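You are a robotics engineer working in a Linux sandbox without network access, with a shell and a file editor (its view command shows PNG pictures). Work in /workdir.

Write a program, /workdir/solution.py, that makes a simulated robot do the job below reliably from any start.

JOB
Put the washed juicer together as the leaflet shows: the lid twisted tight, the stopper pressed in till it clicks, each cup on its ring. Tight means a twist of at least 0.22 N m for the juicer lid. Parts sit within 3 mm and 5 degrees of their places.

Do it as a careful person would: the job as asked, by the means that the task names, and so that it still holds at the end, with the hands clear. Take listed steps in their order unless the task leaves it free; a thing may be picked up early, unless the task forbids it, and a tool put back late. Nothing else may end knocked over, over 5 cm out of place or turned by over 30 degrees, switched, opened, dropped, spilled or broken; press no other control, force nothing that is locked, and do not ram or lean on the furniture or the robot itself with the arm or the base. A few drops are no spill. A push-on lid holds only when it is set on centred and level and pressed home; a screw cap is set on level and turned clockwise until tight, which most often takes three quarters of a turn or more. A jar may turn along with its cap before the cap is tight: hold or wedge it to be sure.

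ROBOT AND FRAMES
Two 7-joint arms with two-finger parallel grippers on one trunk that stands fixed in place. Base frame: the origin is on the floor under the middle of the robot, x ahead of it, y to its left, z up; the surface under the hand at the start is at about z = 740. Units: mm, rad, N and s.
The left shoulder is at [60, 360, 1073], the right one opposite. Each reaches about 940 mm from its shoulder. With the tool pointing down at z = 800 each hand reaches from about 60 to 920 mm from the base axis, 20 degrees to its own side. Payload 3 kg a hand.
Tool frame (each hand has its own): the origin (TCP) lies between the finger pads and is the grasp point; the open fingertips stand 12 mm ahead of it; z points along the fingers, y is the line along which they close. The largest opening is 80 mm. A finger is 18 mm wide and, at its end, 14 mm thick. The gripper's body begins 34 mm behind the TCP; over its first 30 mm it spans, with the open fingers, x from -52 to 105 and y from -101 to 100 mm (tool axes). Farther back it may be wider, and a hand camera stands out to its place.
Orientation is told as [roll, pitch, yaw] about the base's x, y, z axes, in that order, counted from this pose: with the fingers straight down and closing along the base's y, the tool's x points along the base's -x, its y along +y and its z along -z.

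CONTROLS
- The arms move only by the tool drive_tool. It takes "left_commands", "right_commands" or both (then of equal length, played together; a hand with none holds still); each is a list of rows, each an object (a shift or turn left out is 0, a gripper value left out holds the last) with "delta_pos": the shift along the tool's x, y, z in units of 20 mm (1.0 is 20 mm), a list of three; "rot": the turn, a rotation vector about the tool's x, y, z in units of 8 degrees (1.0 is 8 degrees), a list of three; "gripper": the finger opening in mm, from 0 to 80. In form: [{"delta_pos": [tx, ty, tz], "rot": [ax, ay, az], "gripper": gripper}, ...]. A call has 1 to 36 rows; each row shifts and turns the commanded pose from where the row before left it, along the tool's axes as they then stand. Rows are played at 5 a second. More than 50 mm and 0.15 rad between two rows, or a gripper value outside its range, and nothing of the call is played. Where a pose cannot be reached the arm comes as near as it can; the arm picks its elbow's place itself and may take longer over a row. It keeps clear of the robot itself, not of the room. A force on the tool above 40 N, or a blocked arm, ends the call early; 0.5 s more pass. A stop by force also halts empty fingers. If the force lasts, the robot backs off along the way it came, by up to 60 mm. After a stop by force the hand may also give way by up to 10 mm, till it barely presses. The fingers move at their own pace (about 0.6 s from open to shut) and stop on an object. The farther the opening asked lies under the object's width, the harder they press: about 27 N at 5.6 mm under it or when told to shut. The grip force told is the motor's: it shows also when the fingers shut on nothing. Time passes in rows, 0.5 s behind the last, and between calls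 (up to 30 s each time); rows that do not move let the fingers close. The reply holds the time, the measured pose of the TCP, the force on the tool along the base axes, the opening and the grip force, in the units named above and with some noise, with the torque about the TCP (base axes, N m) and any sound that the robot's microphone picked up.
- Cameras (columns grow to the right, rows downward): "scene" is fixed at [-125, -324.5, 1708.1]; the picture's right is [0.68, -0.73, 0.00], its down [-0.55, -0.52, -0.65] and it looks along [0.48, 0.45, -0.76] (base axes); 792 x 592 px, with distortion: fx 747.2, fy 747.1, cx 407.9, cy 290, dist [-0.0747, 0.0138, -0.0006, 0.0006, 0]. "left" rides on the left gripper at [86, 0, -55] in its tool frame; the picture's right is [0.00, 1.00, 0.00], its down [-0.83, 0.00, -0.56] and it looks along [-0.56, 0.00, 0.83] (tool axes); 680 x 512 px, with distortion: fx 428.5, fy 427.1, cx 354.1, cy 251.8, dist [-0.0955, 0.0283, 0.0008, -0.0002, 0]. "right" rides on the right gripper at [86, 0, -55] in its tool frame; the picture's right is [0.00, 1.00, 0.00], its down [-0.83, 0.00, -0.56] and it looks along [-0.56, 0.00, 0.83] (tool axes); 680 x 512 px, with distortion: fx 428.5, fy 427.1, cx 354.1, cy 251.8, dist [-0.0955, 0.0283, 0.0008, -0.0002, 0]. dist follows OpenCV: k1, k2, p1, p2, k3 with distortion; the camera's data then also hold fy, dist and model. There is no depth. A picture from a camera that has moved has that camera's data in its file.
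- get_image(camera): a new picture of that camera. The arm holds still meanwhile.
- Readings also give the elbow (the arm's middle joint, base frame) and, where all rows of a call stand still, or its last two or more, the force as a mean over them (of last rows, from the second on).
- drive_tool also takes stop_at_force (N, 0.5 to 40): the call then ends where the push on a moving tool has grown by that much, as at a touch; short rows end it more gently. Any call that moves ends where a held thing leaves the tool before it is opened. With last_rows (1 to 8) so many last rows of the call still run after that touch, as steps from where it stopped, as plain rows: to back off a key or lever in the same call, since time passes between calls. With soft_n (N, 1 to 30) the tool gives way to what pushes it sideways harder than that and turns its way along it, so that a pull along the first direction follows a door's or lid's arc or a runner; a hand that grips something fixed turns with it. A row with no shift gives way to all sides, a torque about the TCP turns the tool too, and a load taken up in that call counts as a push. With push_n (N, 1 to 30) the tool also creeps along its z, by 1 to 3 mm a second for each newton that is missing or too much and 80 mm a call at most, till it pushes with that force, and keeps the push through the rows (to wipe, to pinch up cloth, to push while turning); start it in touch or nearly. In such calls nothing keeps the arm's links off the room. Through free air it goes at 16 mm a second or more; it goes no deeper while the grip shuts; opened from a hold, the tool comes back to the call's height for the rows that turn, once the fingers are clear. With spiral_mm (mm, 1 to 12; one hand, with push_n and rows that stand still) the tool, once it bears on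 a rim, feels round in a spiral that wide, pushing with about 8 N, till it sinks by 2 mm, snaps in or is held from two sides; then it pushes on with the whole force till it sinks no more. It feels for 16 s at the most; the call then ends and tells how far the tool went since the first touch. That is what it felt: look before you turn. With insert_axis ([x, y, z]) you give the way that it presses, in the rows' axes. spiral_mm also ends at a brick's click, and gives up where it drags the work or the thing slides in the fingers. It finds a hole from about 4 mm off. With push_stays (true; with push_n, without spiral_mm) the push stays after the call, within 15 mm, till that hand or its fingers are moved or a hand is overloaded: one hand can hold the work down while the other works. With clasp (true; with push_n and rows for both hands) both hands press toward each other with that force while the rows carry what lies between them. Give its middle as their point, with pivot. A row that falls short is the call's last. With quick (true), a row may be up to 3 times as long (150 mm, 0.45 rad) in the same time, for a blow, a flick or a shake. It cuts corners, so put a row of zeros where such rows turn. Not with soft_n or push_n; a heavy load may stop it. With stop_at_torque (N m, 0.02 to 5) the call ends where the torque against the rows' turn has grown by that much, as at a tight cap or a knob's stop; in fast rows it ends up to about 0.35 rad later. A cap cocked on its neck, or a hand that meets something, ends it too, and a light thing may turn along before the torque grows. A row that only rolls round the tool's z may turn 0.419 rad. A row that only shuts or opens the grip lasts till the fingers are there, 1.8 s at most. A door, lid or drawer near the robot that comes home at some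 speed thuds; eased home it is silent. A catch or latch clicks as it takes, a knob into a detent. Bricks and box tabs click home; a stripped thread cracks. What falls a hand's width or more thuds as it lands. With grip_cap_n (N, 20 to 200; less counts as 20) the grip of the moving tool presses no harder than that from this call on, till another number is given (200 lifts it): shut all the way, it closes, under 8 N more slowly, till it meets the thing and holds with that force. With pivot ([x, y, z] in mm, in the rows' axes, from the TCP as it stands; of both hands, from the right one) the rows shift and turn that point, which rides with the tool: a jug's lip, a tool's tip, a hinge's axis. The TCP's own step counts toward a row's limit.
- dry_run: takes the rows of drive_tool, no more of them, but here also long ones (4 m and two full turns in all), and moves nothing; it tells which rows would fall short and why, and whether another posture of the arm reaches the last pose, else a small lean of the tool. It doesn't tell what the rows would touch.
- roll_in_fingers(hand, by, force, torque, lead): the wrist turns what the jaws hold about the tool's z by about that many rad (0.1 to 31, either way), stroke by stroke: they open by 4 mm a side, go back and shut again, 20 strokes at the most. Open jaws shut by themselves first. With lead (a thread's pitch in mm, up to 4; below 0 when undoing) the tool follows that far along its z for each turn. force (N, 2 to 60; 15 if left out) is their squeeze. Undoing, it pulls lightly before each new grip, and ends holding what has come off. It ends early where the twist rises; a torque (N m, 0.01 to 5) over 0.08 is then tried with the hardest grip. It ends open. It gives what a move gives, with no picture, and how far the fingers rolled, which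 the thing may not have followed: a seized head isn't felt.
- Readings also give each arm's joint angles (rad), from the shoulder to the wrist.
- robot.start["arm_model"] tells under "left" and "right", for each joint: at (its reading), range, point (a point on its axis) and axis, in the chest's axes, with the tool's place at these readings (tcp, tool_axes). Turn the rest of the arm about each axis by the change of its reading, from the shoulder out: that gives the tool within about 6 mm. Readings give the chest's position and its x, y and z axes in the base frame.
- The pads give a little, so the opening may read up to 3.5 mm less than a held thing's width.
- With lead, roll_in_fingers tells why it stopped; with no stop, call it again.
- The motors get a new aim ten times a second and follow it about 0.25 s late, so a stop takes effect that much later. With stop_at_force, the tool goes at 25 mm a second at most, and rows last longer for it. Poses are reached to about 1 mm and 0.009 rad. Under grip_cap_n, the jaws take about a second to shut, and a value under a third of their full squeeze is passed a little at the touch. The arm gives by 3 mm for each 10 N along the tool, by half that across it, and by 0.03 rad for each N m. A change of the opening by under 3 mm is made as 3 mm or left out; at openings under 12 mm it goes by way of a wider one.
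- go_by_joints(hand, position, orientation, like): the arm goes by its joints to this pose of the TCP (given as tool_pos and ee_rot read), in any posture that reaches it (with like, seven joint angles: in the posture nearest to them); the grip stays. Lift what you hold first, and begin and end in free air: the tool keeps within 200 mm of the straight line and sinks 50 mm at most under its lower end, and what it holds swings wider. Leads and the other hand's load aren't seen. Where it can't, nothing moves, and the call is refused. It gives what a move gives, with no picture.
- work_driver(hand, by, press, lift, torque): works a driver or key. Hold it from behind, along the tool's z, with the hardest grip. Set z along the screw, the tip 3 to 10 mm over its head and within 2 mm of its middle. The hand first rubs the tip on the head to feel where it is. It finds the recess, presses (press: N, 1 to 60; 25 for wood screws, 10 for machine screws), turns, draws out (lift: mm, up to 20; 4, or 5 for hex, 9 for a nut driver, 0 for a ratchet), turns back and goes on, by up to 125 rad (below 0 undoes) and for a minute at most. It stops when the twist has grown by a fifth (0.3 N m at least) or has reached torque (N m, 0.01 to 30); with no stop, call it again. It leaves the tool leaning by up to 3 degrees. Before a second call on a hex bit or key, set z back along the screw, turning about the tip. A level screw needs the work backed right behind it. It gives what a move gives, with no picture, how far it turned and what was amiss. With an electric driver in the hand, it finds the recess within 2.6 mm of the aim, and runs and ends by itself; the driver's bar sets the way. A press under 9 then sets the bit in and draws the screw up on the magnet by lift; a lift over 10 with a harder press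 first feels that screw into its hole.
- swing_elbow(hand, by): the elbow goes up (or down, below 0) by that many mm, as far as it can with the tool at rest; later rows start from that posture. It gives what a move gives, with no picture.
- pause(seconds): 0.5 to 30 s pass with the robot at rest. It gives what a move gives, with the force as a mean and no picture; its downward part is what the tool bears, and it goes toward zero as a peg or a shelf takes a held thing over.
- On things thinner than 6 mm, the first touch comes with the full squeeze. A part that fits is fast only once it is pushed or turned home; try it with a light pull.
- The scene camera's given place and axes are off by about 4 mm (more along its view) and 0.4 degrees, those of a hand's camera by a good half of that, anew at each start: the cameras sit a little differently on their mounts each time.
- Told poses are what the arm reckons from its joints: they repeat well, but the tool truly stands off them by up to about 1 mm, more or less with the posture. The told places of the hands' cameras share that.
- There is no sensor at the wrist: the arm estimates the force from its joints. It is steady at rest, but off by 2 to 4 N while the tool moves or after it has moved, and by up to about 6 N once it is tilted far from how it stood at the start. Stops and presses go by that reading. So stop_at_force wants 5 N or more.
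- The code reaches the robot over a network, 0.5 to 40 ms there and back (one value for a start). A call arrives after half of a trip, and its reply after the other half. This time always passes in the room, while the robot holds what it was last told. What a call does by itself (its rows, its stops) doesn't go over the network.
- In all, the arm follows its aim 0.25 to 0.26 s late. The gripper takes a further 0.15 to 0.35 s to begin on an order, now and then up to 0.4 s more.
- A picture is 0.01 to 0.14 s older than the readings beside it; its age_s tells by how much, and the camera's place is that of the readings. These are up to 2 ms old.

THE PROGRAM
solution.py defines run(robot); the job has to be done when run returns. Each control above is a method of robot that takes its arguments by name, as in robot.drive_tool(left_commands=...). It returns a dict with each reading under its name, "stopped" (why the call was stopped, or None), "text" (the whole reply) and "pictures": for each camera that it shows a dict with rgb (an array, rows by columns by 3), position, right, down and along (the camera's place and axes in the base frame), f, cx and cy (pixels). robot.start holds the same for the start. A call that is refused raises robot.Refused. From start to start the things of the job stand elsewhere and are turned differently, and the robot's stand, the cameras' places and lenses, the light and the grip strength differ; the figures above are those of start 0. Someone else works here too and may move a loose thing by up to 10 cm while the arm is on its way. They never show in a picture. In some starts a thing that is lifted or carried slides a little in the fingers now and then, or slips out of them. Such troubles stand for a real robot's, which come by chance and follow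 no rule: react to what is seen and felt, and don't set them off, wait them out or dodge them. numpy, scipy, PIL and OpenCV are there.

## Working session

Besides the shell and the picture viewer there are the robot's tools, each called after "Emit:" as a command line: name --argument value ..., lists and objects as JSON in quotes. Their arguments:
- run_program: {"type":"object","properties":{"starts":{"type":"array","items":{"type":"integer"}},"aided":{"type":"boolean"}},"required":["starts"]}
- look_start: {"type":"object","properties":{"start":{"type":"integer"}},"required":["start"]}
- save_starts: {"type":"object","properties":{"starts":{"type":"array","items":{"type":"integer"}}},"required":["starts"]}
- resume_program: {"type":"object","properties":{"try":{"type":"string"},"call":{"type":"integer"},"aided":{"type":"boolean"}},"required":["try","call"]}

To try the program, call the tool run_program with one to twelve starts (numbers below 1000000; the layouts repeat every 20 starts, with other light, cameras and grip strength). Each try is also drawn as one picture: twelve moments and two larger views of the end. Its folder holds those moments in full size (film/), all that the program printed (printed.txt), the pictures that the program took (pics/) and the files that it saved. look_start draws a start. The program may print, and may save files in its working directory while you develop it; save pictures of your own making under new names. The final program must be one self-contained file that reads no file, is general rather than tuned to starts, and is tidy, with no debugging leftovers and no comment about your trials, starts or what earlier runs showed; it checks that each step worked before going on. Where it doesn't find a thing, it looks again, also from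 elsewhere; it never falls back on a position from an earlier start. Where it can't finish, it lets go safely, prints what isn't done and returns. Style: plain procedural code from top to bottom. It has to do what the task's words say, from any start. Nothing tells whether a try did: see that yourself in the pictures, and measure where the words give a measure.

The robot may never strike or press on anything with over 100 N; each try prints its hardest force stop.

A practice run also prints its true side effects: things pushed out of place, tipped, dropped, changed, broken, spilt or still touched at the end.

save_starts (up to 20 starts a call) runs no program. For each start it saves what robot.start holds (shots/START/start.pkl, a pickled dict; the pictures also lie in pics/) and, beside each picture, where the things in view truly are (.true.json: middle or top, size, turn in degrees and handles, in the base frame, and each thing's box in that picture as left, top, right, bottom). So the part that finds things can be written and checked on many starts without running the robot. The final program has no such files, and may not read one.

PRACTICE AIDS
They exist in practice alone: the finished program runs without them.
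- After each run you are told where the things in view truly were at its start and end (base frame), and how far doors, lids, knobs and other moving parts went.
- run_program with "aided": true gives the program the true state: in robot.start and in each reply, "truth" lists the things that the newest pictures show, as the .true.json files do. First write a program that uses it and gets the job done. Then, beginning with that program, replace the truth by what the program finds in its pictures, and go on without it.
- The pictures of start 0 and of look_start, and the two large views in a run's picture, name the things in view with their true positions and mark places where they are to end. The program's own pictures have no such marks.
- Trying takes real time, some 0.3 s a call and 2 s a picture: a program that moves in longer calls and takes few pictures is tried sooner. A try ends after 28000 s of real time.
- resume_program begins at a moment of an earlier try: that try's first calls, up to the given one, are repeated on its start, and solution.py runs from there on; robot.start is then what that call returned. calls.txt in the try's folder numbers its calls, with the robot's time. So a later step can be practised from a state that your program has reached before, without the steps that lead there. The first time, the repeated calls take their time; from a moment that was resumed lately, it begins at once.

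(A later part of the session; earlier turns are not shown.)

```bash
cd /workdir; cat src/a_*.py src/b_*.py src/c_*.py
```

```text
"""Puts the slow juicer together in the order of its leaflet.

Lengths are in mm and angles in rad. The place of a thing is a 4 x 4 matrix with its origin in the
middle of the thing's foot. The pose of a hand is [x, y, z, roll, pitch, yaw], as the robot reads it.
"""
from itertools import product

import cv2
import numpy as np
from scipy.ndimage import map_coordinates
from scipy.spatial.transform import Rotation

TABLE = 740.0
HANDS = ('left', 'right')
UP = np.array([0.0, 0.0, 1.0])
DEG = np.pi / 180
FALLEN = 30 * DEG
TOOL_DOWN = np.diag([-1.0, 1.0, -1.0])

where = {}      # name: place in the base frame, for each thing that is not in a hand
held = {}       # hand: (name, place in the tool frame)
mount = {}      # camera: correction of its place
state = {}      # the robot, its last readings, the work area and the parts on the motor so far
rng = np.random.default_rng(0)


class Trouble(Exception):
    """A step did not work out."""


# ---------------------------------------------------------------- geometry

def unit(v):
    return v / np.maximum(np.linalg.norm(v, axis=-1, keepdims=True), 1e-9)


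def heading(angle):
    return np.array([np.cos(angle), np.sin(angle), 0.0])


def wrap(angle, period=2 * np.pi):
    return (angle + period / 2) % period - period / 2


def frame(position, rotation=np.eye(3)):
    place = np.eye(4)
    place[:3, :3], place[:3, 3] = rotation, position
    return place


def upright(position, yaw=0.0):
    return frame(position, Rotation.from_rotvec(yaw * UP).as_matrix())


def yaw_of(place):
    return np.arctan2(place[1, 0], place[0, 0])


def tilt_of(place):
    return np.arccos(np.clip(place[2, 2], -1, 1))


def carry(place, points):
    return points @ place[:3, :3].T + place[:3, 3]


def local(place, points):
    return (points - place[:3, 3]) @ place[:3, :3]


def shifted(twist, pivot):
    """The motion that turns by twist[3:] about the pivot and shifts by twist[:3]."""
    turn = Rotation.from_rotvec(twist[3:]).as_matrix()
    return frame(pivot - turn @ pivot + twist[:3], turn)


def tool_axes(poses):
    return Rotation.from_euler('xyz', np.asarray(poses)[..., 3:]).as_matrix() @ TOOL_DOWN


def tool_frame(pose):
    return frame(pose[:3], tool_axes(pose))


# ---------------------------------------------------------------- shapes of the things

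def tube(z0, z1, r0, r1=None, wall=99.0, x=0.0, clear=False):
    """An upright round solid with the radius r0 at the height z0 and r1 at z1."""
    return dict(z=(z0, z1), low=(r0,), high=(r1 or r0,), wall=wall, x=x, clear=clear)


def block(z0, z1, low, high=None):
    """A solid between two rectangles, each given as (x0, x1, y0, y1)."""
    return dict(z=(z0, z1), low=low, high=high or low, clear=False)


def ring(r, z, x=0.0, y=0.0, arc=(0, 360)):
    """Points along a level circle, each with its tangent."""
    count = int(max(r, 12) * (arc[1] - arc[0]) * DEG / 3)
    a = (arc[0] + (np.arange(count) + 0.5) * (arc[1] - arc[0]) / count) * DEG
    return np.stack([x + r * np.cos(a), y + r * np.sin(a), z + 0 * a, -np.sin(a), np.cos(a), 0 * a], 1)


def line(a, b, step=2.5):
    """Points along a straight edge, each with its tangent."""
    a, b = np.array(a, float), np.array(b, float)
    length = np.linalg.norm(b - a)
    along = np.linspace(1.5, length - 1.5, max(3, int(length / step)))[:, None]
    return np.hstack([a + along * unit(b - a), 0 * along + unit(b - a)])


def outline(z, x0, x1, y0, y1, step=2.5):
    corners = [(x0, y0, z), (x1, y0, z), (x1, y1, z), (x0, y1, z)]
    return np.vstack([line(corners[i - 1], corners[i], step) for i in range(4)])


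def posts(z0, z1, x0, x1, y0, y1):
    return np.vstack([line((x, y, z0), (x, y, z1)) for x in (x0, x1) for y in (y0, y1)])


def shape(solids, marks, paint, edges=(), flanks=(), period=None, rests=()):
    """Marks are the level edges that show from above. Flanks are cones, (r0, z0, r1, z1, x), whose
    outline depends on the viewpoint. The period is the turn after which the thing looks the same.
    Rests are its tilts, in degrees about its x and y, when it has fallen over."""
    skin = []
    for solid in solids:
        z0, z1 = solid['z']
        for t in np.linspace(0, 1, int((z1 - z0) / 9) + 2):
            size = (1 - t) * np.array(solid['low']) + t * np.array(solid['high'])
            z = z0 + t * (z1 - z0)
            skin.append(ring(size[0], z, solid['x'])[::2] if len(size) == 1 else outline(z, *size, step=7))
    skin = np.vstack(skin)[:, :3]
    middle = (skin.min(0) + skin.max(0)) / 2
    return dict(solids=solids, marks=np.vstack(marks), edges=np.vstack([*marks, *edges]), flanks=flanks, rests=rests,
                paint=[(colour, np.vstack(points)[:, :3]) for colour, *points in paint], period=period,
                skin=skin, middle=middle, reach=np.linalg.norm(skin - middle, axis=1).max(),
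                radius=np.hypot(skin[:, 0], skin[:, 1]).max(), height=skin[:, 2].max())


def cup(clear, paint, edges):
    return shape([tube(0, 76, 26.8, 29.7, 2.5, clear=clear), tube(0, 4, 26.8, clear=clear)],
                 [ring(30, 75.6), ring(27.15, 75.7)], paint, [ring(27.1, 0.4), *edges], [(27.1, 0, 29.9, 76, 0)],
                 rests=[(0, 88), (0, 180)])


SHAPES = {
    'motor': shape(
        [block(0, 6, (-140, 140, -65, 65)), tube(6, 95, 60, 57), tube(95, 102, 55.8, wall=4.3), tube(95, 126, 7, 5)],
        [ring(r, 6, x) for r in (31.3, 33.6) for x in (-100, 100)]
        + [ring(r, 102, arc=(-70, 250)) for r in (51.6, 55.8)],
        [('red', ring(25, 95), ring(40, 95)),
         ('light', *[line((x - 18, y, 6), (x + 18, y, 6)) for x in (-100, 100) for y in (-45, -41)])],
        [line((-105, y, 6), (105, y, 6), 6) for y in (-65, 65)] + [line((x, -30, 6), (x, 30, 6)) for x in (-140, 140)],
        period=2 * np.pi),
    'leaflet': shape(
        [block(0, 265, (-210, 210, -96, 96), (-210, 210, 52, 56))],
        [line((-210, -96, 1), (210, -96, 1), 5)],
        [('red', [(x, -80.6, 28) for x in (-162, -42, 106, 136)], [(x, -37.6, 105) for x in (-162, -82, 0, 162)]),
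         ('dark', [(x, -80.6, 28) for x in (56, 66, 86, 156)]),
         ('light', [(x, -80.6, 28) for x in (-110, -95, 10, 30)])],
        [line((x, -96, 1), (x, 52, 265), 5) for x in (-210, 210)], period=2 * np.pi),
    'block': shape(
        [block(0, 18, (-20, 20, -20, 20))], [outline(18, -20, 20, -20, 20), ring(6.5, 18)],
        [('tan', ring(14, 18))], [outline(0, -20, 20, -20, 20), posts(0, 18, -20, 20, -20, 20)], period=np.pi / 2),
    'hopper': shape(
        [tube(0, 16, 28.7, wall=3), tube(16, 36.5, 28.7, 44.5, 5), tube(36.5, 45, 44.5, wall=3.3)],
        [ring(44.8, 45.2), ring(41.1, 45.1)], [('red', ring(43, 45), ring(33, 29))],
        [ring(44.8, 36.4), ring(41.1, 36.5), ring(20.9, 15.7), ring(29, 1)],
        [(29, 0, 29, 16, 0), (44.7, 36.5, 44.7, 45, 0)], rests=[(0, 67), (0, 180)]),
    'bowl': shape(
        [tube(0, 50, 49.5, wall=2.5, clear=True), tube(0, 4, 49.5, wall=37), tube(0, 29.7, 11.5, x=-88.5),
         block(10, 24, (-82, -49, -8, 8)), block(0, 16, (-11, 11, -56, -49)), block(8, 12, (49, 92, -16, 16)),
         block(12, 30, (48, 93, -16.5, -14.5)), block(12, 30, (48, 93, 14.5, 16.5))],
        [ring(49.5, 50), ring(47, 50), ring(49.5, 4), ring(12.8, 4), ring(11.4, 29.7, -88.5), ring(6.1, 29.7, -88.5),
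         outline(16, -11, 11, -56, -49), *[line((50, y, 30), (93, y, 30)) for y in (-16.8, 16.8)]],
        [('orange', outline(16, -9, 9, -55, -51)), ('dark', ring(30, 4), ring(8, 29.7, -88.5))],
        [line((-79, y, 24), (-52, y, 24)) for y in (-8, 8)] + [line((50, y, 30), (93, y, 30)) for y in (-14.4, 14.4)]
        + [line((93, y, 10), (93, y, 30)) for y in (-16.7, 16.7)] + [line((93, -16, 9.7), (93, 16, 9.7), 1)],
        [(10.8, 0, 11.5, 29.7, -88.5), (49.5, 0, 49.5, 50, 0)], period=2 * np.pi, rests=[(-90, 0), (0, 180)]),
    'seal': shape(
        [tube(0, 4, 12, wall=3.5), tube(4, 12, 17.7, wall=9.2)],
        [ring(18.1, 11.3), ring(8.5, 11.8)], [('white', ring(13, 12))],
        [ring(18.1, 3.6), ring(9, 0)], [(18.1, 4, 18.1, 12, 0)], rests=[(0, 90), (0, 180)]),
    'gate': shape(
        [block(0, 2.2, (-3.5, 3.5, -13.3, 13.3), (-5, 5, -13.3, 13.3)), block(2.2, 32, (-5, 5, -13.3, 13.3))],
        [outline(31.9, -4.95, 4.95, -12.8, 12.8, 1.5)], [('yellow', outline(32, -2, 2, -10.5, 10.5))],
        [outline(0.3, -3.55, 3.55, -12.8, 12.8, 1.5), posts(2, 31, -4.95, 4.95, -12.8, 12.8),
         *[line((x, -12.8, 2), (x, 12.8, 2), 1.5) for x in (-4.95, 4.95)]],
        period=np.pi, rests=[(0, 90), (90, 0)]),
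    'stopper': shape(
        [tube(0, 11.5, 5.8), tube(11.5, 21.5, 11), tube(21.5, 24, 11, 9)],
        [ring(11.1, 21.6)], [('orange', ring(7, 24))],
        [ring(9.4, 23.4), ring(11, 11.5), ring(5.7, 0)], [(11, 11.5, 11, 21.5, 0), (5.9, 0, 5.9, 11.5, 0)],
        rests=[(0, 66), (0, 90), (0, 180)]),
    'auger': shape(
        [tube(0, 30, 19.5, 27), tube(30, 48, 28), tube(48, 58, 27, 20), tube(58, 72, 11), tube(72, 74, 10, 8)],
        [ring(10.7, 72.9)], [('brown', ring(6, 74), ring(17, 58))],
        [ring(11, 57.5), ring(20, -0.5)], [(11, 58, 11, 72, 0)], rests=[(0, 80), (0, 120)]),
    'cage': shape(
        [tube(0, 6, 45.5, wall=4.3), tube(6, 44, 45.5, wall=4.3, clear=True), tube(44, 55, 45.5, wall=4.3)],
        [ring(r, z) for r in (45.5, 41.2) for z in (55, 6)], [('light', ring(43.5, 55))],
        [ring(45.5, 44), ring(41.2, 44), ring(45.5, 0.5)], rests=[(0, 90), (0, 180)]),
    'strainer': shape(
        [tube(0, 8, 24.5, wall=6.2), tube(8, 51.5, 24.5, 37.5, 2), tube(51.5, 63.5, 39.5, wall=3.3)],
        [ring(39.5, 63.5), ring(36.2, 63.5)], [('dark', ring(37.8, 63.5))],
        [ring(39.5, 51.5), ring(36, 52.3), ring(18.4, 7), ring(25, 1.5)],
        [(24.5, 8, 37.5, 51, 0), (39.5, 51.5, 39.5, 63.5, 0)], rests=[(0, 74), (0, 180)]),
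    'lid': shape(
        [tube(0, 14, 53.7, wall=3.3), tube(14, 36, 49.7, wall=2.5, clear=True),
         tube(36, 50, 49.7, 24.6, 5, clear=True), tube(50, 95, 24.6, wall=4, clear=True)],
        [ring(24.6, 95), ring(20.8, 95), ring(53.7, 14), ring(49.7, 36.3), ring(20.8, 50)], [('plain', ring(35, 44))],
        [ring(53.7, 0), ring(47.2, 14), ring(24.7, 50.8)], [(24.6, 50, 24.6, 95, 0)], rests=[(0, 113)]),
    'pulp cup': cup(False, [('dark', ring(28, 76), ring(10, 60))], []),
    'pusher': shape(
        [tube(0, 43, 19), tube(43, 50, 19, 25), tube(50, 53, 25), tube(53, 86, 14), tube(86, 88, 14, 11)],
        [ring(13.9, 85), ring(25, 52.5)], [('dark', ring(7, 88), ring(20, 53))],
        [ring(19, -1), ring(13.9, 52.8)], [(13.9, 53, 13.9, 85, 0), (19.4, 0, 19.4, 43, 0)],
        rests=[(0, 84), (0, 108)]),
    'juice cup': cup(True, [('plain', ring(28, 76))], [ring(24.1, 3.8)]),
    'finger': shape(
        [block(-12, 12, (-9, 9, 0, 16), (-9, 9, 0, 14)), block(-36, -12, (-11, 11, 2, 30), (-10, 10, 0, 18))],
        [outline(12, -9, 9, 0, 14)], []),
    'pads': shape(
        [block(-5.9, 9.2, (-9, 9, 40, 49)), block(-5.9, 9.2, (-9, 9, -49, -40))],
        [line((x0, side * y0, z0), (x1, side * y1, z1), 0.5) for side in (1, -1) for x0, y0, z0, x1, y1, z1 in (
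            (9, 49, -6, 9, 49, 9), (9, 39, 9.2, 9, 50, 9.2),
            (9, 48.7, -5.9, -9, 48.7, -5.9), (-9, 40, -5.6, -9, 49, -5.6))],
        [('dark', *[line((9, y, -5), (9, y, 8)) for y in (-45, 45)])], period=np.pi),
}


def laid_down(name, rotation):
    """The place of a thing that is turned so, with its middle over the origin and its lowest point on it."""
    model = SHAPES[name]
    return frame(-np.append((rotation @ model['middle'])[:2], (model['skin'] @ rotation[2]).min()), rotation)


def gap(name, points, opaque=False):
    """Signed distance from points, given in the thing's own frame, to its solids."""
    x, y, z = points[..., 0], points[..., 1], points[..., 2]
    nearest = np.full(x.shape, np.inf)
    for solid in SHAPES[name]['solids']:
        if opaque and solid['clear']:
            continue
        z0, z1 = solid['z']
        t = np.clip((z - z0) / (z1 - z0), 0, 1)
        size = [a + t * (b - a) for a, b in zip(solid['low'], solid['high'])]
        if len(size) == 1:
            beyond = np.hypot(x - solid['x'], y) - size[0]
            apart = [np.maximum(beyond, -beyond - solid['wall'])]
        else:
            apart = [np.maximum(size[0] - x, x - size[1]), np.maximum(size[2] - y, y - size[3])]
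        apart.append(np.maximum(z0 - z, z - z1))
        outside = np.sqrt(sum(np.maximum(d, 0) ** 2 for d in apart))
        nearest = np.minimum(nearest, outside + np.minimum(np.maximum.reduce(apart), 0))
    return nearest


# ---------------------------------------------------------------- pictures

LENS = frame([86, 0, -55], np.array([[0, 1, 0], [-0.8273, 0, -0.5618], [-0.5618, 0, 0.8273]]).T)
SECTORS = 8
COLOURS = ('red', 'orange', 'yellow', 'brown', 'tan', 'white', 'light', 'dark', 'plain')


def colour_maps(rgb):
    """A map with one bit for each of COLOURS, from a picture in which the lit table has the value 1."""
    hue, sat, value = cv2.split(cv2.cvtColor(rgb, cv2.COLOR_RGB2HSV))
    hue, shade = (hue + 60) % 360 - 60, min(np.median(value[:350]), 1)
    maps = dict(red=(abs(hue) < 11) & (sat > 0.3), orange=(abs(hue - 25) < 10) & (sat > 0.62),
                yellow=(abs(hue - 50) < 12) & (sat > 0.5), brown=(abs(hue - 19) < 8) & (sat > 0.28) & (value < 1.3),
                tan=(abs(hue - 31) < 7) & (abs(sat - 0.45) < 0.18), white=(sat < 0.28) & (value > 1.1 * shade),
                light=(sat < 0.25) & (value > 0.9 * shade), dark=(sat < 0.35) & (value < 0.78),
                plain=(sat < 0.2) & (value > 0.55 * shade) & (value < 1.25))
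    return sum(maps[colour].astype(np.uint16) << bit for bit, colour in enumerate(COLOURS))


def find_edges(rgb):
    """Edge points to a fraction of a pixel and, for each sector of direction, a map of the nearest one."""
    dx, dy = cv2.Sobel(rgb, cv2.CV_32F, 1, 0), cv2.Sobel(rgb, cv2.CV_32F, 0, 1)
    xx, yy, xy = (dx * dx).mean(2), (dy * dy).mean(2), (dx * dy).mean(2)
    angle = 0.5 * np.arctan2(2 * xy, xx - yy)
    size = np.sqrt((xx + yy + np.hypot(xx - yy, 2 * xy)) / 2)
    noise = max(np.median(size), 2.0)
    slopes = [(8 * size * f(angle)).astype(np.int16) for f in (np.cos, np.sin)]
    rows, cols = np.nonzero(cv2.Canny(*slopes, 8 * 1.7 * noise, 8 * 3.3 * noise, L2gradient=True))
    points, angle = np.stack([cols, rows], 1).astype(np.float32), angle[rows, cols]
    normal = np.stack([np.cos(angle), np.sin(angle)], 1)
    a, b, c = [map_coordinates(size, (points + k * normal).T[::-1], order=1, mode='nearest') for k in (-1, 0, 1)]
    points += normal * np.clip(0.5 * (a - c) / np.minimum(a - 2 * b + c, -1e-3), -0.7, 0.7)[:, None]
    nearest = np.zeros((SECTORS, *size.shape), np.uint16)
    for sector in range(SECTORS):
        chosen = np.nonzero(abs(wrap(angle - sector * np.pi / SECTORS, np.pi)) < 20 * DEG)[0]
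        if len(chosen):
            others = np.ones(size.shape, np.uint8)
            others[rows[chosen], cols[chosen]] = 0
            labels = cv2.distanceTransformWithLabels(others, cv2.DIST_L2, 5, labelType=cv2.DIST_LABEL_PIXEL)[1]
            nearest[sector] = chosen[labels - 1]
    return np.vstack([points, [[-99, -99]]]).astype(np.float32), nearest


def make_view(picture, hand, tool, opening):
    """What is kept of a picture: its edges and colours without distortion, and where it was taken."""
    lens = np.array([[picture['f'], 0, picture['cx']], [0, picture['fy'], picture['cy']], [0, 0, 1]])
    size = picture['rgb'].shape[1::-1]
    maps = cv2.initUndistortRectifyMap(lens, np.array(picture['dist']), None, lens, size, cv2.CV_32F)
    rgb = cv2.remap(picture['rgb'].astype(np.float32), *maps, cv2.INTER_CUBIC, None, cv2.BORDER_REPLICATE)
    rgb = cv2.GaussianBlur(rgb, (0, 0), 0.8)
    points, nearest = find_edges(rgb)
    greys = state.setdefault('greys', {}).setdefault(hand, [])
    greys.append(np.median(rgb[:350], (0, 1)))
    fingers = [('finger', tool @ upright([0, side * opening / 2, 0], (1 - side) * np.pi / 2)) for side in (1, -1)]
    return dict(hand=hand, tool=tool, lens=lens, size=np.array(size), points=points, nearest=nearest,
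                colours=colour_maps(np.maximum(rgb, 0) / np.median(greys[:8], 0)), fingers=fingers)


def camera_of(view):
    return view['tool'] @ LENS @ mount.get(view['hand'], np.eye(4))


def project(view, points):
    """The pixels of points in the base frame, and their depths."""
    seen = local(camera_of(view), points) @ view['lens'].T
    return seen[..., :2] / np.maximum(seen[..., 2:], 1e-3), seen[..., 2]


def in_picture(view, pixels):
    return ((pixels > 3) & (pixels < view['size'] - 4)).all(-1)


def cell(view, pixels):
    """Row and column of the pixels."""
    index = np.clip(pixels + 0.5, 0, view['size'] - 1).astype(np.intp)
    return index[..., 1], index[..., 0]


def sector_of(normals):
    return np.round(np.arctan2(normals[..., 1], normals[..., 0]) * SECTORS / np.pi).astype(np.intp) % SECTORS


def normals_of(view, points, tangents):
    along = unit(project(view, points + 0.1 * tangents)[0] - project(view, points)[0])
    return along[..., ::-1] * [-1, 1]


def in_sight(view, points, scene):
    """Which points lie in the picture with nothing of the scene, a list of (name, place), before them."""
    eye = camera_of(view)[:3, 3]
    free = in_picture(view, project(view, points)[0])
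    rays, length = unit(eye - points), np.linalg.norm(eye - points, axis=1)
    for name, place in scene + view['fingers']:
        middle, reach = carry(place, SHAPES[name]['middle']), SHAPES[name]['reach']
        closest = ((middle - points) * rays).sum(1)
        chord = np.sqrt(np.maximum(reach ** 2 - ((middle - points) ** 2).sum(1) + closest ** 2, 0))
        first, last = np.maximum(closest - chord, 1.5), np.minimum(closest + chord, length)
        hit = np.nonzero(free & (last > first))[0]
        if len(hit):
            steps = first[hit, None] + (last - first)[hit, None] * np.linspace(0, 1, 64) ** 1.3
            path = local(place, points[hit, None] + steps[..., None] * rays[hit, None])
            free[hit] = gap(name, path.astype(np.float32), True).min(1) > (1.0 if name == 'finger' else -0.3)
    return free


def edges_from(eye, name, place):
    """The edges of a thing as seen from the eye: points and tangents in the base frame."""
    eye, model = local(place, eye), SHAPES[name]
    edges = [model['edges']]
    cones = [(*s['low'], s['z'][0], *s['high'], s['z'][1], s['x']) for s in model['solids'] if 'x' in s]
    for r0, z0, r1, z1, x in cones if tilt_of(place) > FALLEN else model['flanks']:
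        cosine = (r0 + (r1 - r0) / (z1 - z0) * (eye[2] - z0)) / max(np.hypot(eye[0] - x, eye[1]), 1e-6)
        for side in (1, -1) if abs(cosine) < 0.9 else ():
            out = heading(np.arctan2(eye[1], eye[0] - x) + side * np.arccos(cosine))
            edges.append(line(r0 * out + [x, 0, z0], r1 * out + [x, 0, z1]))
    edges = np.vstack(edges)
    return carry(place, edges[:, :3]), edges[:, 3:] @ place[:3, :3].T


def paint_of(name, place):
    """The colours of a thing, each with its points in the base frame."""
    paint, skin = SHAPES[name]['paint'], SHAPES[name]['skin']
    if tilt_of(place) > FALLEN and len(paint) == 1:
        paint = [(paint[0][0], 0.93 * skin[::len(skin) // 150 + 1] + 0.07 * SHAPES[name]['middle'])]
    return [(COLOURS.index(colour), carry(place, spots)) for colour, spots in paint]


def pixel_rates(view, points, pivot):
    """How the pixels of points change with each of the six parts of a twist about the pivot."""
    moves = [0.1 * axis + 0 * points for axis in np.eye(3)]
    moves += [np.cross(1e-3 * axis, points - pivot) for axis in np.eye(3)]
    rates = np.stack([project(view, points + move)[0] - project(view, points)[0] for move in moves], -1)
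    return rates / np.repeat([0.1, 1e-3], 3)


def expected(view, group, others, pivot):
    """What the view should show of a group of things: its edges and its coloured points."""
    eye = camera_of(view)[:3, 3]
    points, tangents = map(np.vstack, zip(*[edges_from(eye, *thing) for thing in group]))
    paint = [entry for thing in group for entry in paint_of(*thing)]
    colours = np.concatenate([np.full(len(spots), colour) for colour, spots in paint])
    spots = np.vstack([spots for _, spots in paint])
    free = in_sight(view, np.vstack([points, spots]), group + others)
    edge_free, spot_free = free[:len(points)], free[len(points):]
    points, spots = points[edge_free], spots[spot_free]
    pixels, depth = project(view, points)
    normals = normals_of(view, points, tangents[edge_free])
    return dict(view=view, pixels=pixels, normals=normals, sectors=sector_of(normals),
                rates=pixel_rates(view, points, pivot), slack=np.hypot(0.8, 0.25 * view['lens'][0, 0] / depth),
                colours=colours[spot_free], spots=project(view, spots)[0], spot_rates=pixel_rates(view, spots, pivot))


def misses(model, twists):
    """For each twist: the way from each expected edge point to the nearest edge, across it and in all."""
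    view = model['view']
    pixels = model['pixels'] + np.tensordot(twists, model['rates'], (1, 2))
    way = view['points'][view['nearest'][(model['sectors'], *cell(view, pixels))]] - pixels
    across = (way * model['normals']).sum(-1)
    return across, np.maximum(abs(across), np.linalg.norm(way, axis=-1) - 1.0)


def colours_met(model, twists):
    """For each twist: how many of the expected coloured points show their colour."""
    view, pixels = model['view'], model['spots'] + np.tensordot(twists, model['spot_rates'], (1, 2))
    return (view['colours'][cell(view, pixels)] >> model['colours'] & 1).sum(1)


def freedom(shift, turn, axes=np.eye(3)):
    """Twists, as columns, that are one standard deviation of a place along and about the given axes."""
    spread = np.kron(np.eye(2), axes) * np.concatenate([shift, np.array(turn) * DEG])
    return spread[:, spread.any(0)]


def fit(views, group, others, spread, pivot=None, starts=120):
    """Moves a group of things as one body, within the spread, till its edges lie on those of the views.
    Gives the motion, the shares of its edges and colours that the views bear out, and the edges' count."""
    pivot = group[0][1][:3, 3] if pivot is None else pivot
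    motion, best, size = np.eye(4), np.zeros(spread.shape[1]), spread.shape[1]
    for scatter, widths in ((1.2, (4, 3, 2, 1.5, 1, 1)), (0.25, (2, 1.5, 1, 1, 1))):
        moved = [(name, motion @ place) for name, place in group]
        models = [expected(view, moved, others, carry(motion, pivot)) for view in views]
        models = [model for model in models if len(model['pixels']) > 5]
        count = sum(len(model['pixels']) for model in models)
        if not models:
            return dict(motion=motion, edges=0.0, colour=0.0, count=0, models=[])
        weight = min(0.5, 8 / count ** 0.5)
        tries = scatter * rng.standard_normal((starts if scatter > 1 else starts // 4, size))
        tries[0] = 0
        for width in widths:
            normal, pull = np.eye(size), -(best + tries)
            for model in models:
                rates = np.einsum('ni,nij->nj', model['normals'], model['rates']) @ spread
                across, apart = misses(model, tries @ spread.T)
                slack = width * model['slack']
                trust = weight * np.exp(-0.5 * (apart / slack) ** 2) / model['slack'] ** 2
                normal = normal + np.tensordot(trust, rates[:, :, None] * rates[:, None], 1)
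                pull = pull + (trust * across) @ rates
            tries = tries + np.linalg.solve(normal, pull[..., None])[..., 0]
        twists = tries @ spread.T
        edges = sum(np.exp(-0.5 * (misses(m, twists)[1] / m['slack']) ** 2).sum(1) for m in models)
        colour = sum(colours_met(m, twists) for m in models)
        k = np.argmax(weight * (edges + 0.3 * colour) - 0.5 * ((best + tries) ** 2).sum(1))
        best, motion = best + tries[k], shifted(twists[k], carry(motion, pivot)) @ motion
    spots = sum(len(model['spots']) for model in models)
    return dict(motion=motion, edges=edges[k] / count, colour=(colour[k] + 0.5) / (spots + 1), count=count,
                models=models, twist=twists[k])
```

```bash
cd /workdir; cat src/d_*.py src/e_*.py
```

```text
# ---------------------------------------------------------------- finding things

GRID = 2.0


def scene(*without):
    """All known things but the named ones, as a list of (name, place)."""
    return [(name, place) for name, place in where.items() if name not in without]


def on_table(name, shift=3.0, turn=3.0):
    return freedom([shift, shift, 0.5], [0, 0, turn if SHAPES[name]['period'] else 0])


def open_pixels(view, blockers):
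    """A map of the pixels that are not covered by the fingers or the given things."""
    covered = np.zeros(view['size'][::-1], np.uint8)
    for name, place in blockers + view['fingers']:
        skin = SHAPES[name]['skin']
        pixels, depth = project(view, carry(place, skin[skin[:, 2] > 8] if name == 'motor' else skin))
        if (depth > 20).any():
            cv2.fillConvexPoly(covered, cv2.convexHull(pixels[depth > 20].astype(np.int32)), 1)
    return covered == 0


def layer(views, masks, xs, ys, z, slack):
    """How well the views together show an edge of each direction, and each colour, over a level plane:
    from 0 to 255."""
    grid = np.stack([*np.meshgrid(xs, ys, indexing='ij'), np.full((len(xs), len(ys)), z)], -1).reshape(-1, 3)
    total, count = np.zeros((SECTORS + len(COLOURS), len(grid)), np.float32), np.full(len(grid), 0.3, np.float32)
    for view, mask in zip(views, masks):
        pixels, depth = project(view, grid)
        seen = np.nonzero(in_picture(view, pixels) & mask[cell(view, pixels)])[0]
        pixels, reach = pixels[seen].astype(np.float32), slack * view['lens'][0, 0] / depth[seen]
        index = cell(view, pixels)
        steps = [project(view, grid[seen] + axis)[0] - pixels for axis in np.eye(3)[:2]]
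        for sector in range(SECTORS):
            along = steps[0] * np.cos(sector * np.pi / SECTORS) + steps[1] * np.sin(sector * np.pi / SECTORS)
            way = view['points'][view['nearest'][(sector_of(along[:, ::-1] * [-1, 1]), *index)]] - pixels
            total[sector, seen] += np.exp(-0.5 * np.minimum((way ** 2).sum(1) / reach ** 2, 50))
        total[SECTORS:, seen] += view['colours'][index] >> np.arange(len(COLOURS))[:, None] & 1
        count[seen] += 1
    return np.round(255 * total / count).astype(np.uint8).reshape(-1, len(xs), len(ys))


def guesses(views, name, low, high, blockers, slack=1.5, number=5):
    """The likeliest places of a thing that stands on the table between the corners low and high."""
    model, margin = SHAPES[name], int(SHAPES[name]['radius'] / GRID) + 16
    xs, ys = [np.arange(low[i] - margin * GRID, high[i] + margin * GRID, GRID) for i in (0, 1)]
    masks = [open_pixels(view, blockers) for view in views]
    marks = model['marks'][::len(model['marks']) // 90 + 1]
    paint = [(SECTORS + COLOURS.index(colour), spots[::len(spots) // 15 + 1]) for colour, spots in model['paint']]
    heights = {round(z) for points in [marks] + [spots for _, spots in paint] for z in points[:, 2]}
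    strips = np.array_split(xs, len(xs) // 80 + 1)
    layers = {z: np.hstack([layer(views, masks, strip, ys, TABLE + z, slack) for strip in strips]) for z in heights}

    def mean(kinds, points):
        cells = np.round(points[:, :2] / GRID).astype(int) + margin
        total = np.zeros((len(xs) - 2 * margin, len(ys) - 2 * margin), np.uint16)
        for kind, (i, j), z in zip(kinds, cells, points[:, 2]):
            total += layers[round(z)][kind, i:i + len(total), j:j + total.shape[1]]
        return total / (255 * len(points))

    yaws = np.arange(0, model['period'] or 1e-3, min(2.5 * slack / model['radius'], 0.2))
    score, best_yaw = 0.0, 0.0
    for yaw in yaws:
        turn = upright([0, 0, 0], yaw)
        kinds = sector_of(carry(turn, marks[:, 3:]))
        value = mean(kinds, carry(turn, marks[:, :3]))
        for kind, spots in paint:
            value = value * (0.25 + mean([kind] * len(spots), carry(turn, spots)))
        score, best_yaw = np.maximum(score, value), np.where(value > score, yaw, best_yaw)
    grid = np.stack(np.meshgrid(xs[margin:-margin], ys[margin:-margin], [TABLE], indexing='ij'), -1)[:, :, 0]
    for other, place in scene(name):
        if place[2, 3] < TABLE + 3:
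            score[gap(other, local(place, grid + 3 * UP)) < 3] = 0
            score[np.linalg.norm(grid - place[:3, 3], axis=-1) < 25] = 0
    found = []
    for _ in range(number):
        k = np.unravel_index(score.argmax(), score.shape)
        found.append(upright(grid[k], best_yaw[k]))
        score[np.linalg.norm(grid - grid[k], axis=-1) < 8] = 0
    return found


def merit(result, by_colour=0.7):
    """How well the views bear a fit out, from 0 to 1."""
    return result['edges'] * (1 - by_colour + by_colour * result['colour']) * result['count'] / (result['count'] + 10)


def search(views, name, low, high, slack=1.5):
    """The best place for a thing on the table, and how well the views bear it out."""
    blockers = [thing for thing in scene(name) if thing[0] in ('motor', 'leaflet')]
    best = (0.0, None)
    for place in guesses(views, name, low, high, blockers, slack):
        near = [view for view in views if in_picture(view, project(view, carry(place, SHAPES[name]['skin']))[0]).any()]
        result = fit(near, [(name, place)], scene(name), on_table(name, 2 * slack, 2.0), starts=40)
        if merit(result) > best[0]:
            best = (merit(result), result['motion'] @ place)
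    return best


def leeway(name, place, shift, turn):
    """How far the place of a thing that stands or lies somewhere may be off."""
    return on_table(name, shift, turn) if tilt_of(place) < 2 * DEG else freedom([shift, shift, 1.0], [2, 2, turn])


def odd_spots(views, name, low, high, number=4):
    """Points on the table at which the views show edges and the colour of a thing, and no known thing stands."""
    model = SHAPES[name]
    xs, ys = [np.arange(low[i], high[i], 4.0) for i in (0, 1)]
    masks = [open_pixels(view, scene(name)) for view in views]
    shown = layer(views, masks, xs, ys, TABLE + 0.7 * model['radius'], 3.0) / 255
    edges, colour = [cv2.GaussianBlur(part, (0, 0), model['reach'] / 8)
                     for part in (shown[:SECTORS].mean(0), shown[SECTORS + COLOURS.index(model['paint'][-1][0])])]
    score, grid = edges * (0.1 + colour), np.stack(np.meshgrid(xs, ys, [TABLE], indexing='ij'), -1)[:, :, 0]
    spots = []
    while len(spots) < number and score.max() > 0:
        spots.append(grid[np.unravel_index(score.argmax(), score.shape)])
        score[np.linalg.norm(grid - spots[-1], axis=-1) < 0.7 * model['reach']] = 0
    return spots


def search_fallen(views, name, spots):
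    """The best place for a thing that has fallen near one of the spots, on to the table or on to the
    plate of the motor, and how well the views bear it out."""
    model, found = SHAPES[name], [(0.0, None)]
    for spot in spots:
        on_plate = gap('motor', local(where['motor'], spot + 3 * UP)) < 0
        spot = spot + 6 * UP * on_plate
        near = [view for view in views if in_picture(view, project(view, spot + 10 * UP)[0])][:5]
        for rest in model['rests'] + [(0, 0)] * int(on_plate):
            lying = laid_down(name, Rotation.from_rotvec(np.array([*rest, 0]) * DEG).as_matrix())
            turns = model['period'] or rest[1] % 180
            spread, trials = freedom([model['reach'] / 4] * 2 + [1.0], [0, 0, 8 * bool(turns)]), []
            for yaw in np.arange(0, 360 if turns else 1, 20) * DEG:
                place = upright(spot, yaw) @ lying
                result = fit(near, [(name, place)], scene(name), spread, spot, starts=48)
                trials.append((merit(result), result['motion'] @ place))
            for _, place in sorted(trials, key=lambda trial: -trial[0])[:2]:
                middle = carry(place, model['middle'])
                result = fit(near, [(name, place)], scene(name), leeway(name, place, 3, 4), middle)
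                found.append((merit(result), result['motion'] @ place))
    return max(found, key=lambda entry: entry[0])


def sighting(view, name, place):
    """How far a view shows a thing off its place, as x, y, z and yaw; the weight of that; and how it
    changes with a twist of the camera. None if the thing does not show well."""
    spread = freedom([2.5, 2.5, 2.5 if name == 'pads' else 1.5], [0, 0, bool(SHAPES[name]['period'])])
    result = fit([dict(view, fingers=[]) if name == 'pads' else view], [(name, place)], scene(name), spread, starts=40)
    if result['edges'] < 0.4 or result['count'] < 0.3 * len(SHAPES[name]['marks']):
        return None
    model, camera, parts = result['models'][0], camera_of(view), [0, 1, 2, 5]
    apart = misses(model, result['twist'][None])[1][0]
    rates = np.einsum('ni,nij->nj', model['normals'], model['rates'])[:, parts]
    known = (rates.T * np.exp(-0.5 * (apart / model['slack']) ** 2) / model['slack'] ** 2) @ rates * 0.3
    spread = np.linalg.inv(known + np.diag([1e-3, 1e-3, 1e-3, 1.0])) + np.diag([0.3, 0.3, 0.5, 0.003]) ** 2
    effect = -np.kron(np.eye(2), camera[:3, :3])
    effect[:3, 3:] = -np.cross(camera[:3, :3].T, place[:3, 3] - camera[:3, 3]).T
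    seen = np.append((result['motion'] @ place - place)[:3, 3], yaw_of(result['motion']))
    return seen, np.linalg.inv(spread), effect[parts]


def calibrate(views, names):
    """Adjusts the mounts of the cameras and the places of the things till all views agree, and show
    the pads of the open fingers where they are."""
    size = 12 + 3 * len(names)
    normal = np.diag(np.concatenate([np.tile([2.0] * 3 + [0.005] * 3, 2), np.tile([5, 5, 0.1], len(names))]) ** -2.0)
    mounts = [mount.setdefault(hand, np.eye(4)) for hand in HANDS]
    so_far = np.ravel([[place[:3, 3], Rotation.from_matrix(place[:3, :3]).as_rotvec()] for place in mounts])
    pull = -normal[:, :12] @ so_far
    rows = []
    for view in views:
        for n, name in enumerate([*names, 'pads']):
            found = sighting(view, name, where.get(name, view['tool']))
            if found:
                effect = np.zeros((4, size + 3))
                effect[:, 6 * HANDS.index(view['hand']) + np.arange(6)] = found[2]
                effect[[0, 1, 3], 12 + 3 * n + np.arange(3)] = 1
                rows.append((effect[:, :size], found[1], found[0]))
    step = np.zeros(size)
    for tolerance in (1e4, 30, 10, 10):
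        trust = [1 / (1 + (seen - a @ step) @ w @ (seen - a @ step) / tolerance) for a, w, seen in rows]
        step = np.linalg.solve(normal + sum(t * a.T @ w @ a for t, (a, w, _) in zip(trust, rows)),
                               pull + sum(t * a.T @ w @ seen for t, (a, w, seen) in zip(trust, rows)))
    for hand, twist in zip(HANDS, step[:12].reshape(2, 6)):
        mount[hand] = mount[hand] @ shifted(twist, np.zeros(3))
    for name, (x, y, yaw) in zip(names, step[12:].reshape(-1, 3)):
        where[name] = upright([*where[name][:2, 3] + [x, y], TABLE], yaw_of(where[name]) + yaw)


# ---------------------------------------------------------------- arms

SIDE = {'left': 1, 'right': -1}
OTHER = {'left': 'right', 'right': 'left'}
PARKED = {hand: np.array([480, 360 * SIDE[hand], 1260, 0, 0, 0.0]) for hand in HANDS}
JOINT_LOW = np.array([-2.7, -1.6, -1.0, 0.2, -2.7, 0.12, -3.5])
JOINT_HIGH = np.array([1.2, 1.6, 1.0, 3.02, 2.7, 3.0, 1.93])


def posture(hand, poses):
    """For poses of a hand, with the elbow up: joint angles, wrist, elbow, the arm's stretch and the forearm's axis."""
    side, axes = SIDE[hand], tool_axes(poses.reshape(-1, 6)).reshape(*poses.shape[:-1], 3, 3)
    shoulder, z = np.array([60, 360 * side, 1073.0]), axes[..., 2]
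    upper, fore = np.hypot(316, 82.5), np.hypot(384, 82.5)

    def angle(a, b, about):
        return np.arctan2((np.cross(a, b) * about).sum(-1), (a * b).sum(-1))

    def swung(by):
        return np.sin(by)[..., None] * out + np.cos(by)[..., None] * UP

    flange = poses[..., :3] - 207 * z
    along = unit((flange - shoulder) * [1, 1, 0]) - 0.5 * UP
    for _ in range(8):
        offset = unit(along - (along * z).sum(-1, keepdims=True) * z)
        wrist = flange - 88 * offset
        stretch, out = np.linalg.norm(wrist - shoulder, axis=-1), unit((wrist - shoulder) * [1, 1, 0])
        dip = np.arccos((wrist - shoulder)[..., 2] / stretch)
        rise = dip - np.arccos(np.clip((upper ** 2 + stretch ** 2 - fore ** 2) / (2 * upper * stretch), -1, 1))
        fall = dip + np.arccos(np.clip((fore ** 2 + stretch ** 2 - upper ** 2) / (2 * fore * stretch), -1, 1))
        fall += np.arctan2(82.5, 384)
        along = swung(fall)
    lean = rise - np.arctan2(82.5, 316)
    joints = np.stack([-side * np.arctan2(out[..., 1], out[..., 0]), lean, 0 * lean, fall - lean,
                       -side * angle(np.cross(UP, out), unit(np.cross(along, z)), along),
                       np.arccos(np.clip((along * z).sum(-1), -1, 1)),
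                       wrap(np.pi / 4 - side * angle(offset, -axes[..., 0], z)) - np.pi / 4], -1)
    return joints, wrist, shoulder + upper * swung(rise), stretch, along


def strain(hand, poses):
    """A cost for poses that are near the end of the arm's range; infinite beyond it."""
    joints, _, _, stretch, _ = posture(hand, poses)
    room = np.minimum(joints - JOINT_LOW, JOINT_HIGH - joints).min(-1)
    cost = 0.03 * np.maximum(stretch - 640, 0) ** 2 + 600 * np.maximum(0.35 - room, 0) ** 2
    return np.where((room > 0) & (stretch < 712), cost, np.inf)


def unwound(hand, poses, last_joint=-np.pi / 4):
    """The same poses with the yaw counted so that the last joint is within half a turn of an angle."""
    poses = np.array(poses, float)
    middle = np.arctan2(poses[..., 1] - 360 * SIDE[hand], poses[..., 0] - 60) + SIDE[hand] * last_joint
    poses[..., 5] = middle + wrap(poses[..., 5] - middle)
    return poses


def moved(pose, offset):
    return pose + np.append(offset, [0, 0, 0])


def pose_from(hand, tools):
    angles = Rotation.from_matrix(tools[..., :3, :3] @ TOOL_DOWN).as_euler('xyz')
    return unwound(hand, np.concatenate([tools[..., :3, 3], angles], -1))


def act(control, **arguments):
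    reply = getattr(state['robot'], control)(**arguments)
    if 'left_tool_pos' in reply:
        state['readings'] = reply
        state['snapped'] |= 'heard: snap' in reply['text']
    return reply


def drive(hand, rows, **options):
    return act('drive_tool', **{hand + '_commands': rows}, **options)


def reading(hand, name):
    return state['readings'][hand + '_' + name]


def pose_of(hand):
    return unwound(hand, [*reading(hand, 'tool_pos'), *reading(hand, 'ee_rot')], reading(hand, 'joint angles')[6])


def between(a, b, step, turn):
    count = int(max(np.linalg.norm((b - a)[:3]) / step, np.linalg.norm((b - a)[3:]) / turn)) + 1
    return np.linspace(a, b, count + 1)


def rows_through(hand, poses, step=40.0, turn=0.13):
    """Rows that lead from where the hand is through the poses, with a halt at each corner."""
    rows, last = [], pose_of(hand)
    for pose in poses:
        way = between(last, pose, step, turn)
        axes = tool_axes(way)
        rows += [{}] if rows else []
        for i in range(len(way) - 1):
            rows.append({'delta_pos': ((way[i + 1] - way[i])[:3] @ axes[i] / 20).tolist(),
                         'rot': (Rotation.from_matrix(axes[i].T @ axes[i + 1]).as_rotvec() / (8 * DEG)).tolist()})
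        last = pose
    return rows


def move(hand, *poses, step=40.0, turn=0.13, **options):
    """Moves through the poses in straight lines; gives the last reply."""
    rows = rows_through(hand, poses, step, turn)
    for first in range(0, len(rows), 36):
        reply = drive(hand, rows[first:first + 36], **options)
        if reply['stopped'] or 'out of reach' in reply['text']:
            break
    return reply


def feel(hand, pose, step=5.0, force=6.0):
    """Moves slowly toward a pose till something is touched; gives the way that is left. As the force
    reading is noisy, a stop counts as a touch only if a second push gets no farther."""
    left = np.inf
    for _ in range(5):
        stopped = move(hand, pose, step=step, stop_at_force=force)['stopped']
        before, left = left, np.linalg.norm((pose - pose_of(hand))[:3])
        if not stopped or left < 4.5 or before - left < 1.5:
            break
    check_hold(hand)
    return left


def nudge(hand, up):
    """Raises the aim of the hand, or lowers it; against something that gives a steady push."""
    drive(hand, rows_through(hand, [moved(pose_of(hand), up * UP)], 15) + [{}])


def check_hold(hand):
    """Makes sure that the load of a hand is still in it. A weak grip is read again after a while."""
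    def empty():
        return reading(hand, 'grip_width') < 1.2 or reading(hand, 'finger_force') < 1.5

    if hand in held and empty() and act('pause', seconds=1.5) and empty():
        name, inside = held.pop(hand)
        state['lost'][name] = (tool_frame(pose_of(hand)) @ inside)[:3, 3]
        raise Trouble('the %s is not in the %s hand' % (name, hand))


def set_grip(hand, opening):
    if abs(reading(hand, 'grip_width') - opening) > 1:
        drive(hand, [{'gripper': float(opening)}])


def look(hand):
    picture = act('get_image', camera=hand)['pictures'][hand]
    return make_view(picture, hand, tool_frame(pose_of(hand)), reading(hand, 'grip_width'))


# ---------------------------------------------------------------- keeping clear

def hand_balls(opening):
    """Balls that enclose the hand, as rows of x, y, z and radius in the tool frame."""
    finger = ((6.5, 7, 9, 3), (3, 7, 5, 7), (3, 7, -2, 7), (3, 8, -9, 8), (3, 11, -17, 10), (3, 14, -26, 12))
    parts = [(a * x, b * (opening / 2 + y), z, r) for x, y, z, r in finger for a in (1, -1) for b in (1, -1)]
    parts += [(x, y, -46, 12) for x in (-10, 10) for y in np.linspace(-91, 91, 13)]
    parts += [(0, y, -78, 33) for y in np.linspace(-73, 73, 5)]
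    parts += [(-38, 0, -60, 20), (86, -5, -66, 19), (86, 5, -66, 19), (55, 0, -82, 14), (0, -60, -127, 36),
              (0, 0, -135, 50), (0, 0, -175, 54), (0, 0, -207, 64)]
    return np.array(parts, float)


def balls(hand, poses, opening, load=None):
    """Centres and radii of balls that enclose the hand, its load, a (name, place in the tool), and the
    forearm, which reaches the wrist by a plate on its inner side."""
    parts, axes = hand_balls(opening), tool_axes(poses)
    if load:
        skin = SHAPES[load[0]]['skin']
        parts = np.vstack([parts, [(*point, 2) for point in carry(load[1], skin[::len(skin) // 90 + 1])]])
    _, wrist, elbow, _, along = posture(hand, poses)
    inward = SIDE[hand] * unit(np.cross(axes[..., 2], along))
    arm = [wrist + share * (elbow - wrist) for share in np.linspace(0, 1, 6)]
    arm += [wrist - back * along + out * inward for back, out in ((0, 85), (70, 85), (140, 75), (210, 50))]
    centres = poses[:, None, :3] + np.einsum('pij,bj->pbi', axes, parts[:, :3])
    return np.concatenate([centres, np.stack(arm, 1)], 1), np.append(parts[:, 3], [64] * 6 + [48, 42, 42, 48])


def clearance(hand, poses, opening, things, other, load=None):
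    """For each pose: the room to the table, the other arm and each thing, and how far the hand
    sticks out of the area in which the things were found, beyond which there may be walls."""
    centres, radii = balls(hand, poses, opening, load)
    theirs, their_radii = balls(OTHER[hand], other[None], 80)
    mine, large = radii > 15, their_radii > 15
    apart = np.linalg.norm(centres[:, mine, None] - theirs[0, large], axis=-1) - radii[mine, None] - their_radii[large]
    room = [(centres[..., 2] - radii).min(1) - TABLE, apart.min((1, 2)) - 10]
    for name, place in things:
        points = local(place, centres)
        gaps = np.linalg.norm(points - SHAPES[name]['middle'], axis=-1) - SHAPES[name]['reach']
        near = gaps < radii + 30
        gaps[near] = gap(name, points[near])
        room.append((gaps - radii).min(1))
    left, right, back = state['area']
    beyond = np.maximum.reduce([centres[..., 1] - left, right - centres[..., 1], centres[..., 0] - back]) + radii
    return np.stack(room, 1), np.maximum(beyond.max(1), 0)


def smooth(hand, poses):
    """Whether the arm can follow each row of poses without a leap of its joints."""
    leaps = abs(np.diff(posture(hand, poses)[0], axis=-2)).max((-1, -2))
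    return np.isfinite(strain(hand, poses[..., 1:, :])).all(-1) & (leaps < 0.6)


def routes(hand, goal):
    """Clear ways to a pose, each up or down, across, and up or down, the best first. A hand that leans
    may straighten on the way. Those that come near the other arm or stick out of the work area are
    left till last."""
    start = pose_of(hand)
    around = (reading(hand, 'grip_width'), scene(), pose_of(OTHER[hand]), held.get(hand))
    ends, stuck_out = clearance(hand, np.array([start, goal]), *around)
    halfway = (start + goal)[:2] / 2
    hubs = [halfway, [480, 200 * SIDE[hand]], [0.5 * min(start[0], goal[0]) + 180, halfway[1]]]
    choices, doubtful = [], []
    for z in [start[2], goal[2], *np.arange(min(start[2], goal[2], 980) + 20, 1200, 30)]:
        for lean in (1, 0) if abs(np.append(start[3:5], goal[3:5])).max() > 20 * DEG else [1]:
            a, b = [np.array([*pose[:2], z, *pose[3:5] * lean, pose[5]]) for pose in (start, goal)]
            bends = [[a, np.append(hub, a[2:]), np.append(hub, last[2:]), last]
                     for hub in hubs for last in (b, moved(b, max(goal[2] - z, 0) * UP))]
            for way in [[a, b]] + bends:
                length = sum(np.linalg.norm((q - p)[:3]) for p, q in zip([start, *way], [*way, goal]))
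                choices.append((length + 0.2 * abs(z - 1020) + 40 * len(way) - 100 * lean, way))
    for _, way in sorted(choices, key=lambda choice: choice[0]):
        legs = [between(start, way[0], 15, 0.12), np.vstack([between(p, q, 15, 0.12) for p, q in zip(way, way[1:])]),
                between(way[-1], goal, 15, 0.12)]
        poses = np.vstack(legs)
        if not smooth(hand, poses[np.isfinite(strain(hand, poses)).argmax():]):
            continue
        room, beyond = clearance(hand, poses, *around)
        first, last = [np.minimum(end, 2) - 1.5 + np.minimum(25 * abs(leg - pose)[:, 3:].max(1, keepdims=True), 11)
                       for end, leg, pose in zip(ends, legs[::2], (start, goal))]
        across = np.tile(np.append(110, np.full(room.shape[1] - 1, 12)), (len(legs[1]), 1))
        short = (np.vstack([first, across, last]) - room).max(0)
        doubt = max(short[1], beyond.max() - stuck_out.max() - 8)
        corners = [*way, goal]
        if np.delete(short, 1).max() <= 0:
            if doubt <= 0:
                yield corners
            elif doubt < 60:
                doubtful.append((doubt, corners))
    yield from [corners for _, corners in sorted(doubtful, key=lambda entry: entry[0])]


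def in_reach(hand, poses):
    rows = [row for row in rows_through(hand, poses, 150, 0.5) if row]
    return 'fall short' not in state['robot'].dry_run(**{hand + '_commands': rows[:36]})['text']


def untwist(hand):
    """As an arm moves, its first and third joints wind up against each other and its elbow leans out,
    to where there may be a wall. This turns them back, if the hand is in free air."""
    pose, before = pose_of(hand), np.inf
    room = clearance(hand, pose[None], reading(hand, 'grip_width'), scene(), pose_of(OTHER[hand]), held.get(hand))[0]
    for _ in range(4 if room.min() > 20 else 0):
        joints = np.array(reading(hand, 'joint angles'))
        winding = joints[2] - 0.58 * posture(hand, pose)[0][0] - 0.1
        if not 0.25 < abs(winding) < before - 0.05:
            return
        before, joints[:3] = abs(winding), joints[:3] + np.clip(winding, -0.6, 0.6) * np.array([1, 0, -1])
        try:
            act('go_by_joints', hand=hand, position=pose[:3].tolist(), orientation=wrap(pose[3:]).tolist(),
                like=joints.tolist())
        except state['robot'].Refused:
            return
        check_hold(hand)


def travel(hand, goal):
    """Takes a hand to a pose by a clear way, in short stages."""
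    way = next((way for _, way in zip(range(12), routes(hand, unwound(hand, goal))) if in_reach(hand, way)), None)
    if way is None:
        raise Trouble('no clear way for the %s hand' % hand)
    for corner in way:
        if abs((corner - pose_of(hand)) * [1, 1, 1, 100, 100, 100]).max() > 2.5:
            for stage in between(pose_of(hand), corner, 230, 2.4)[1:]:
                stopped = move(hand, stage)['stopped']
                check_hold(hand)
                if stopped or np.linalg.norm((pose_of(hand) - stage)[:3]) > 12:
                    raise Trouble('the %s hand was stopped on its way' % hand)
                untwist(hand)


def park(hand):
    if abs(pose_of(hand) - PARKED[hand]).max() > 5:
        travel(hand, PARKED[hand])
```

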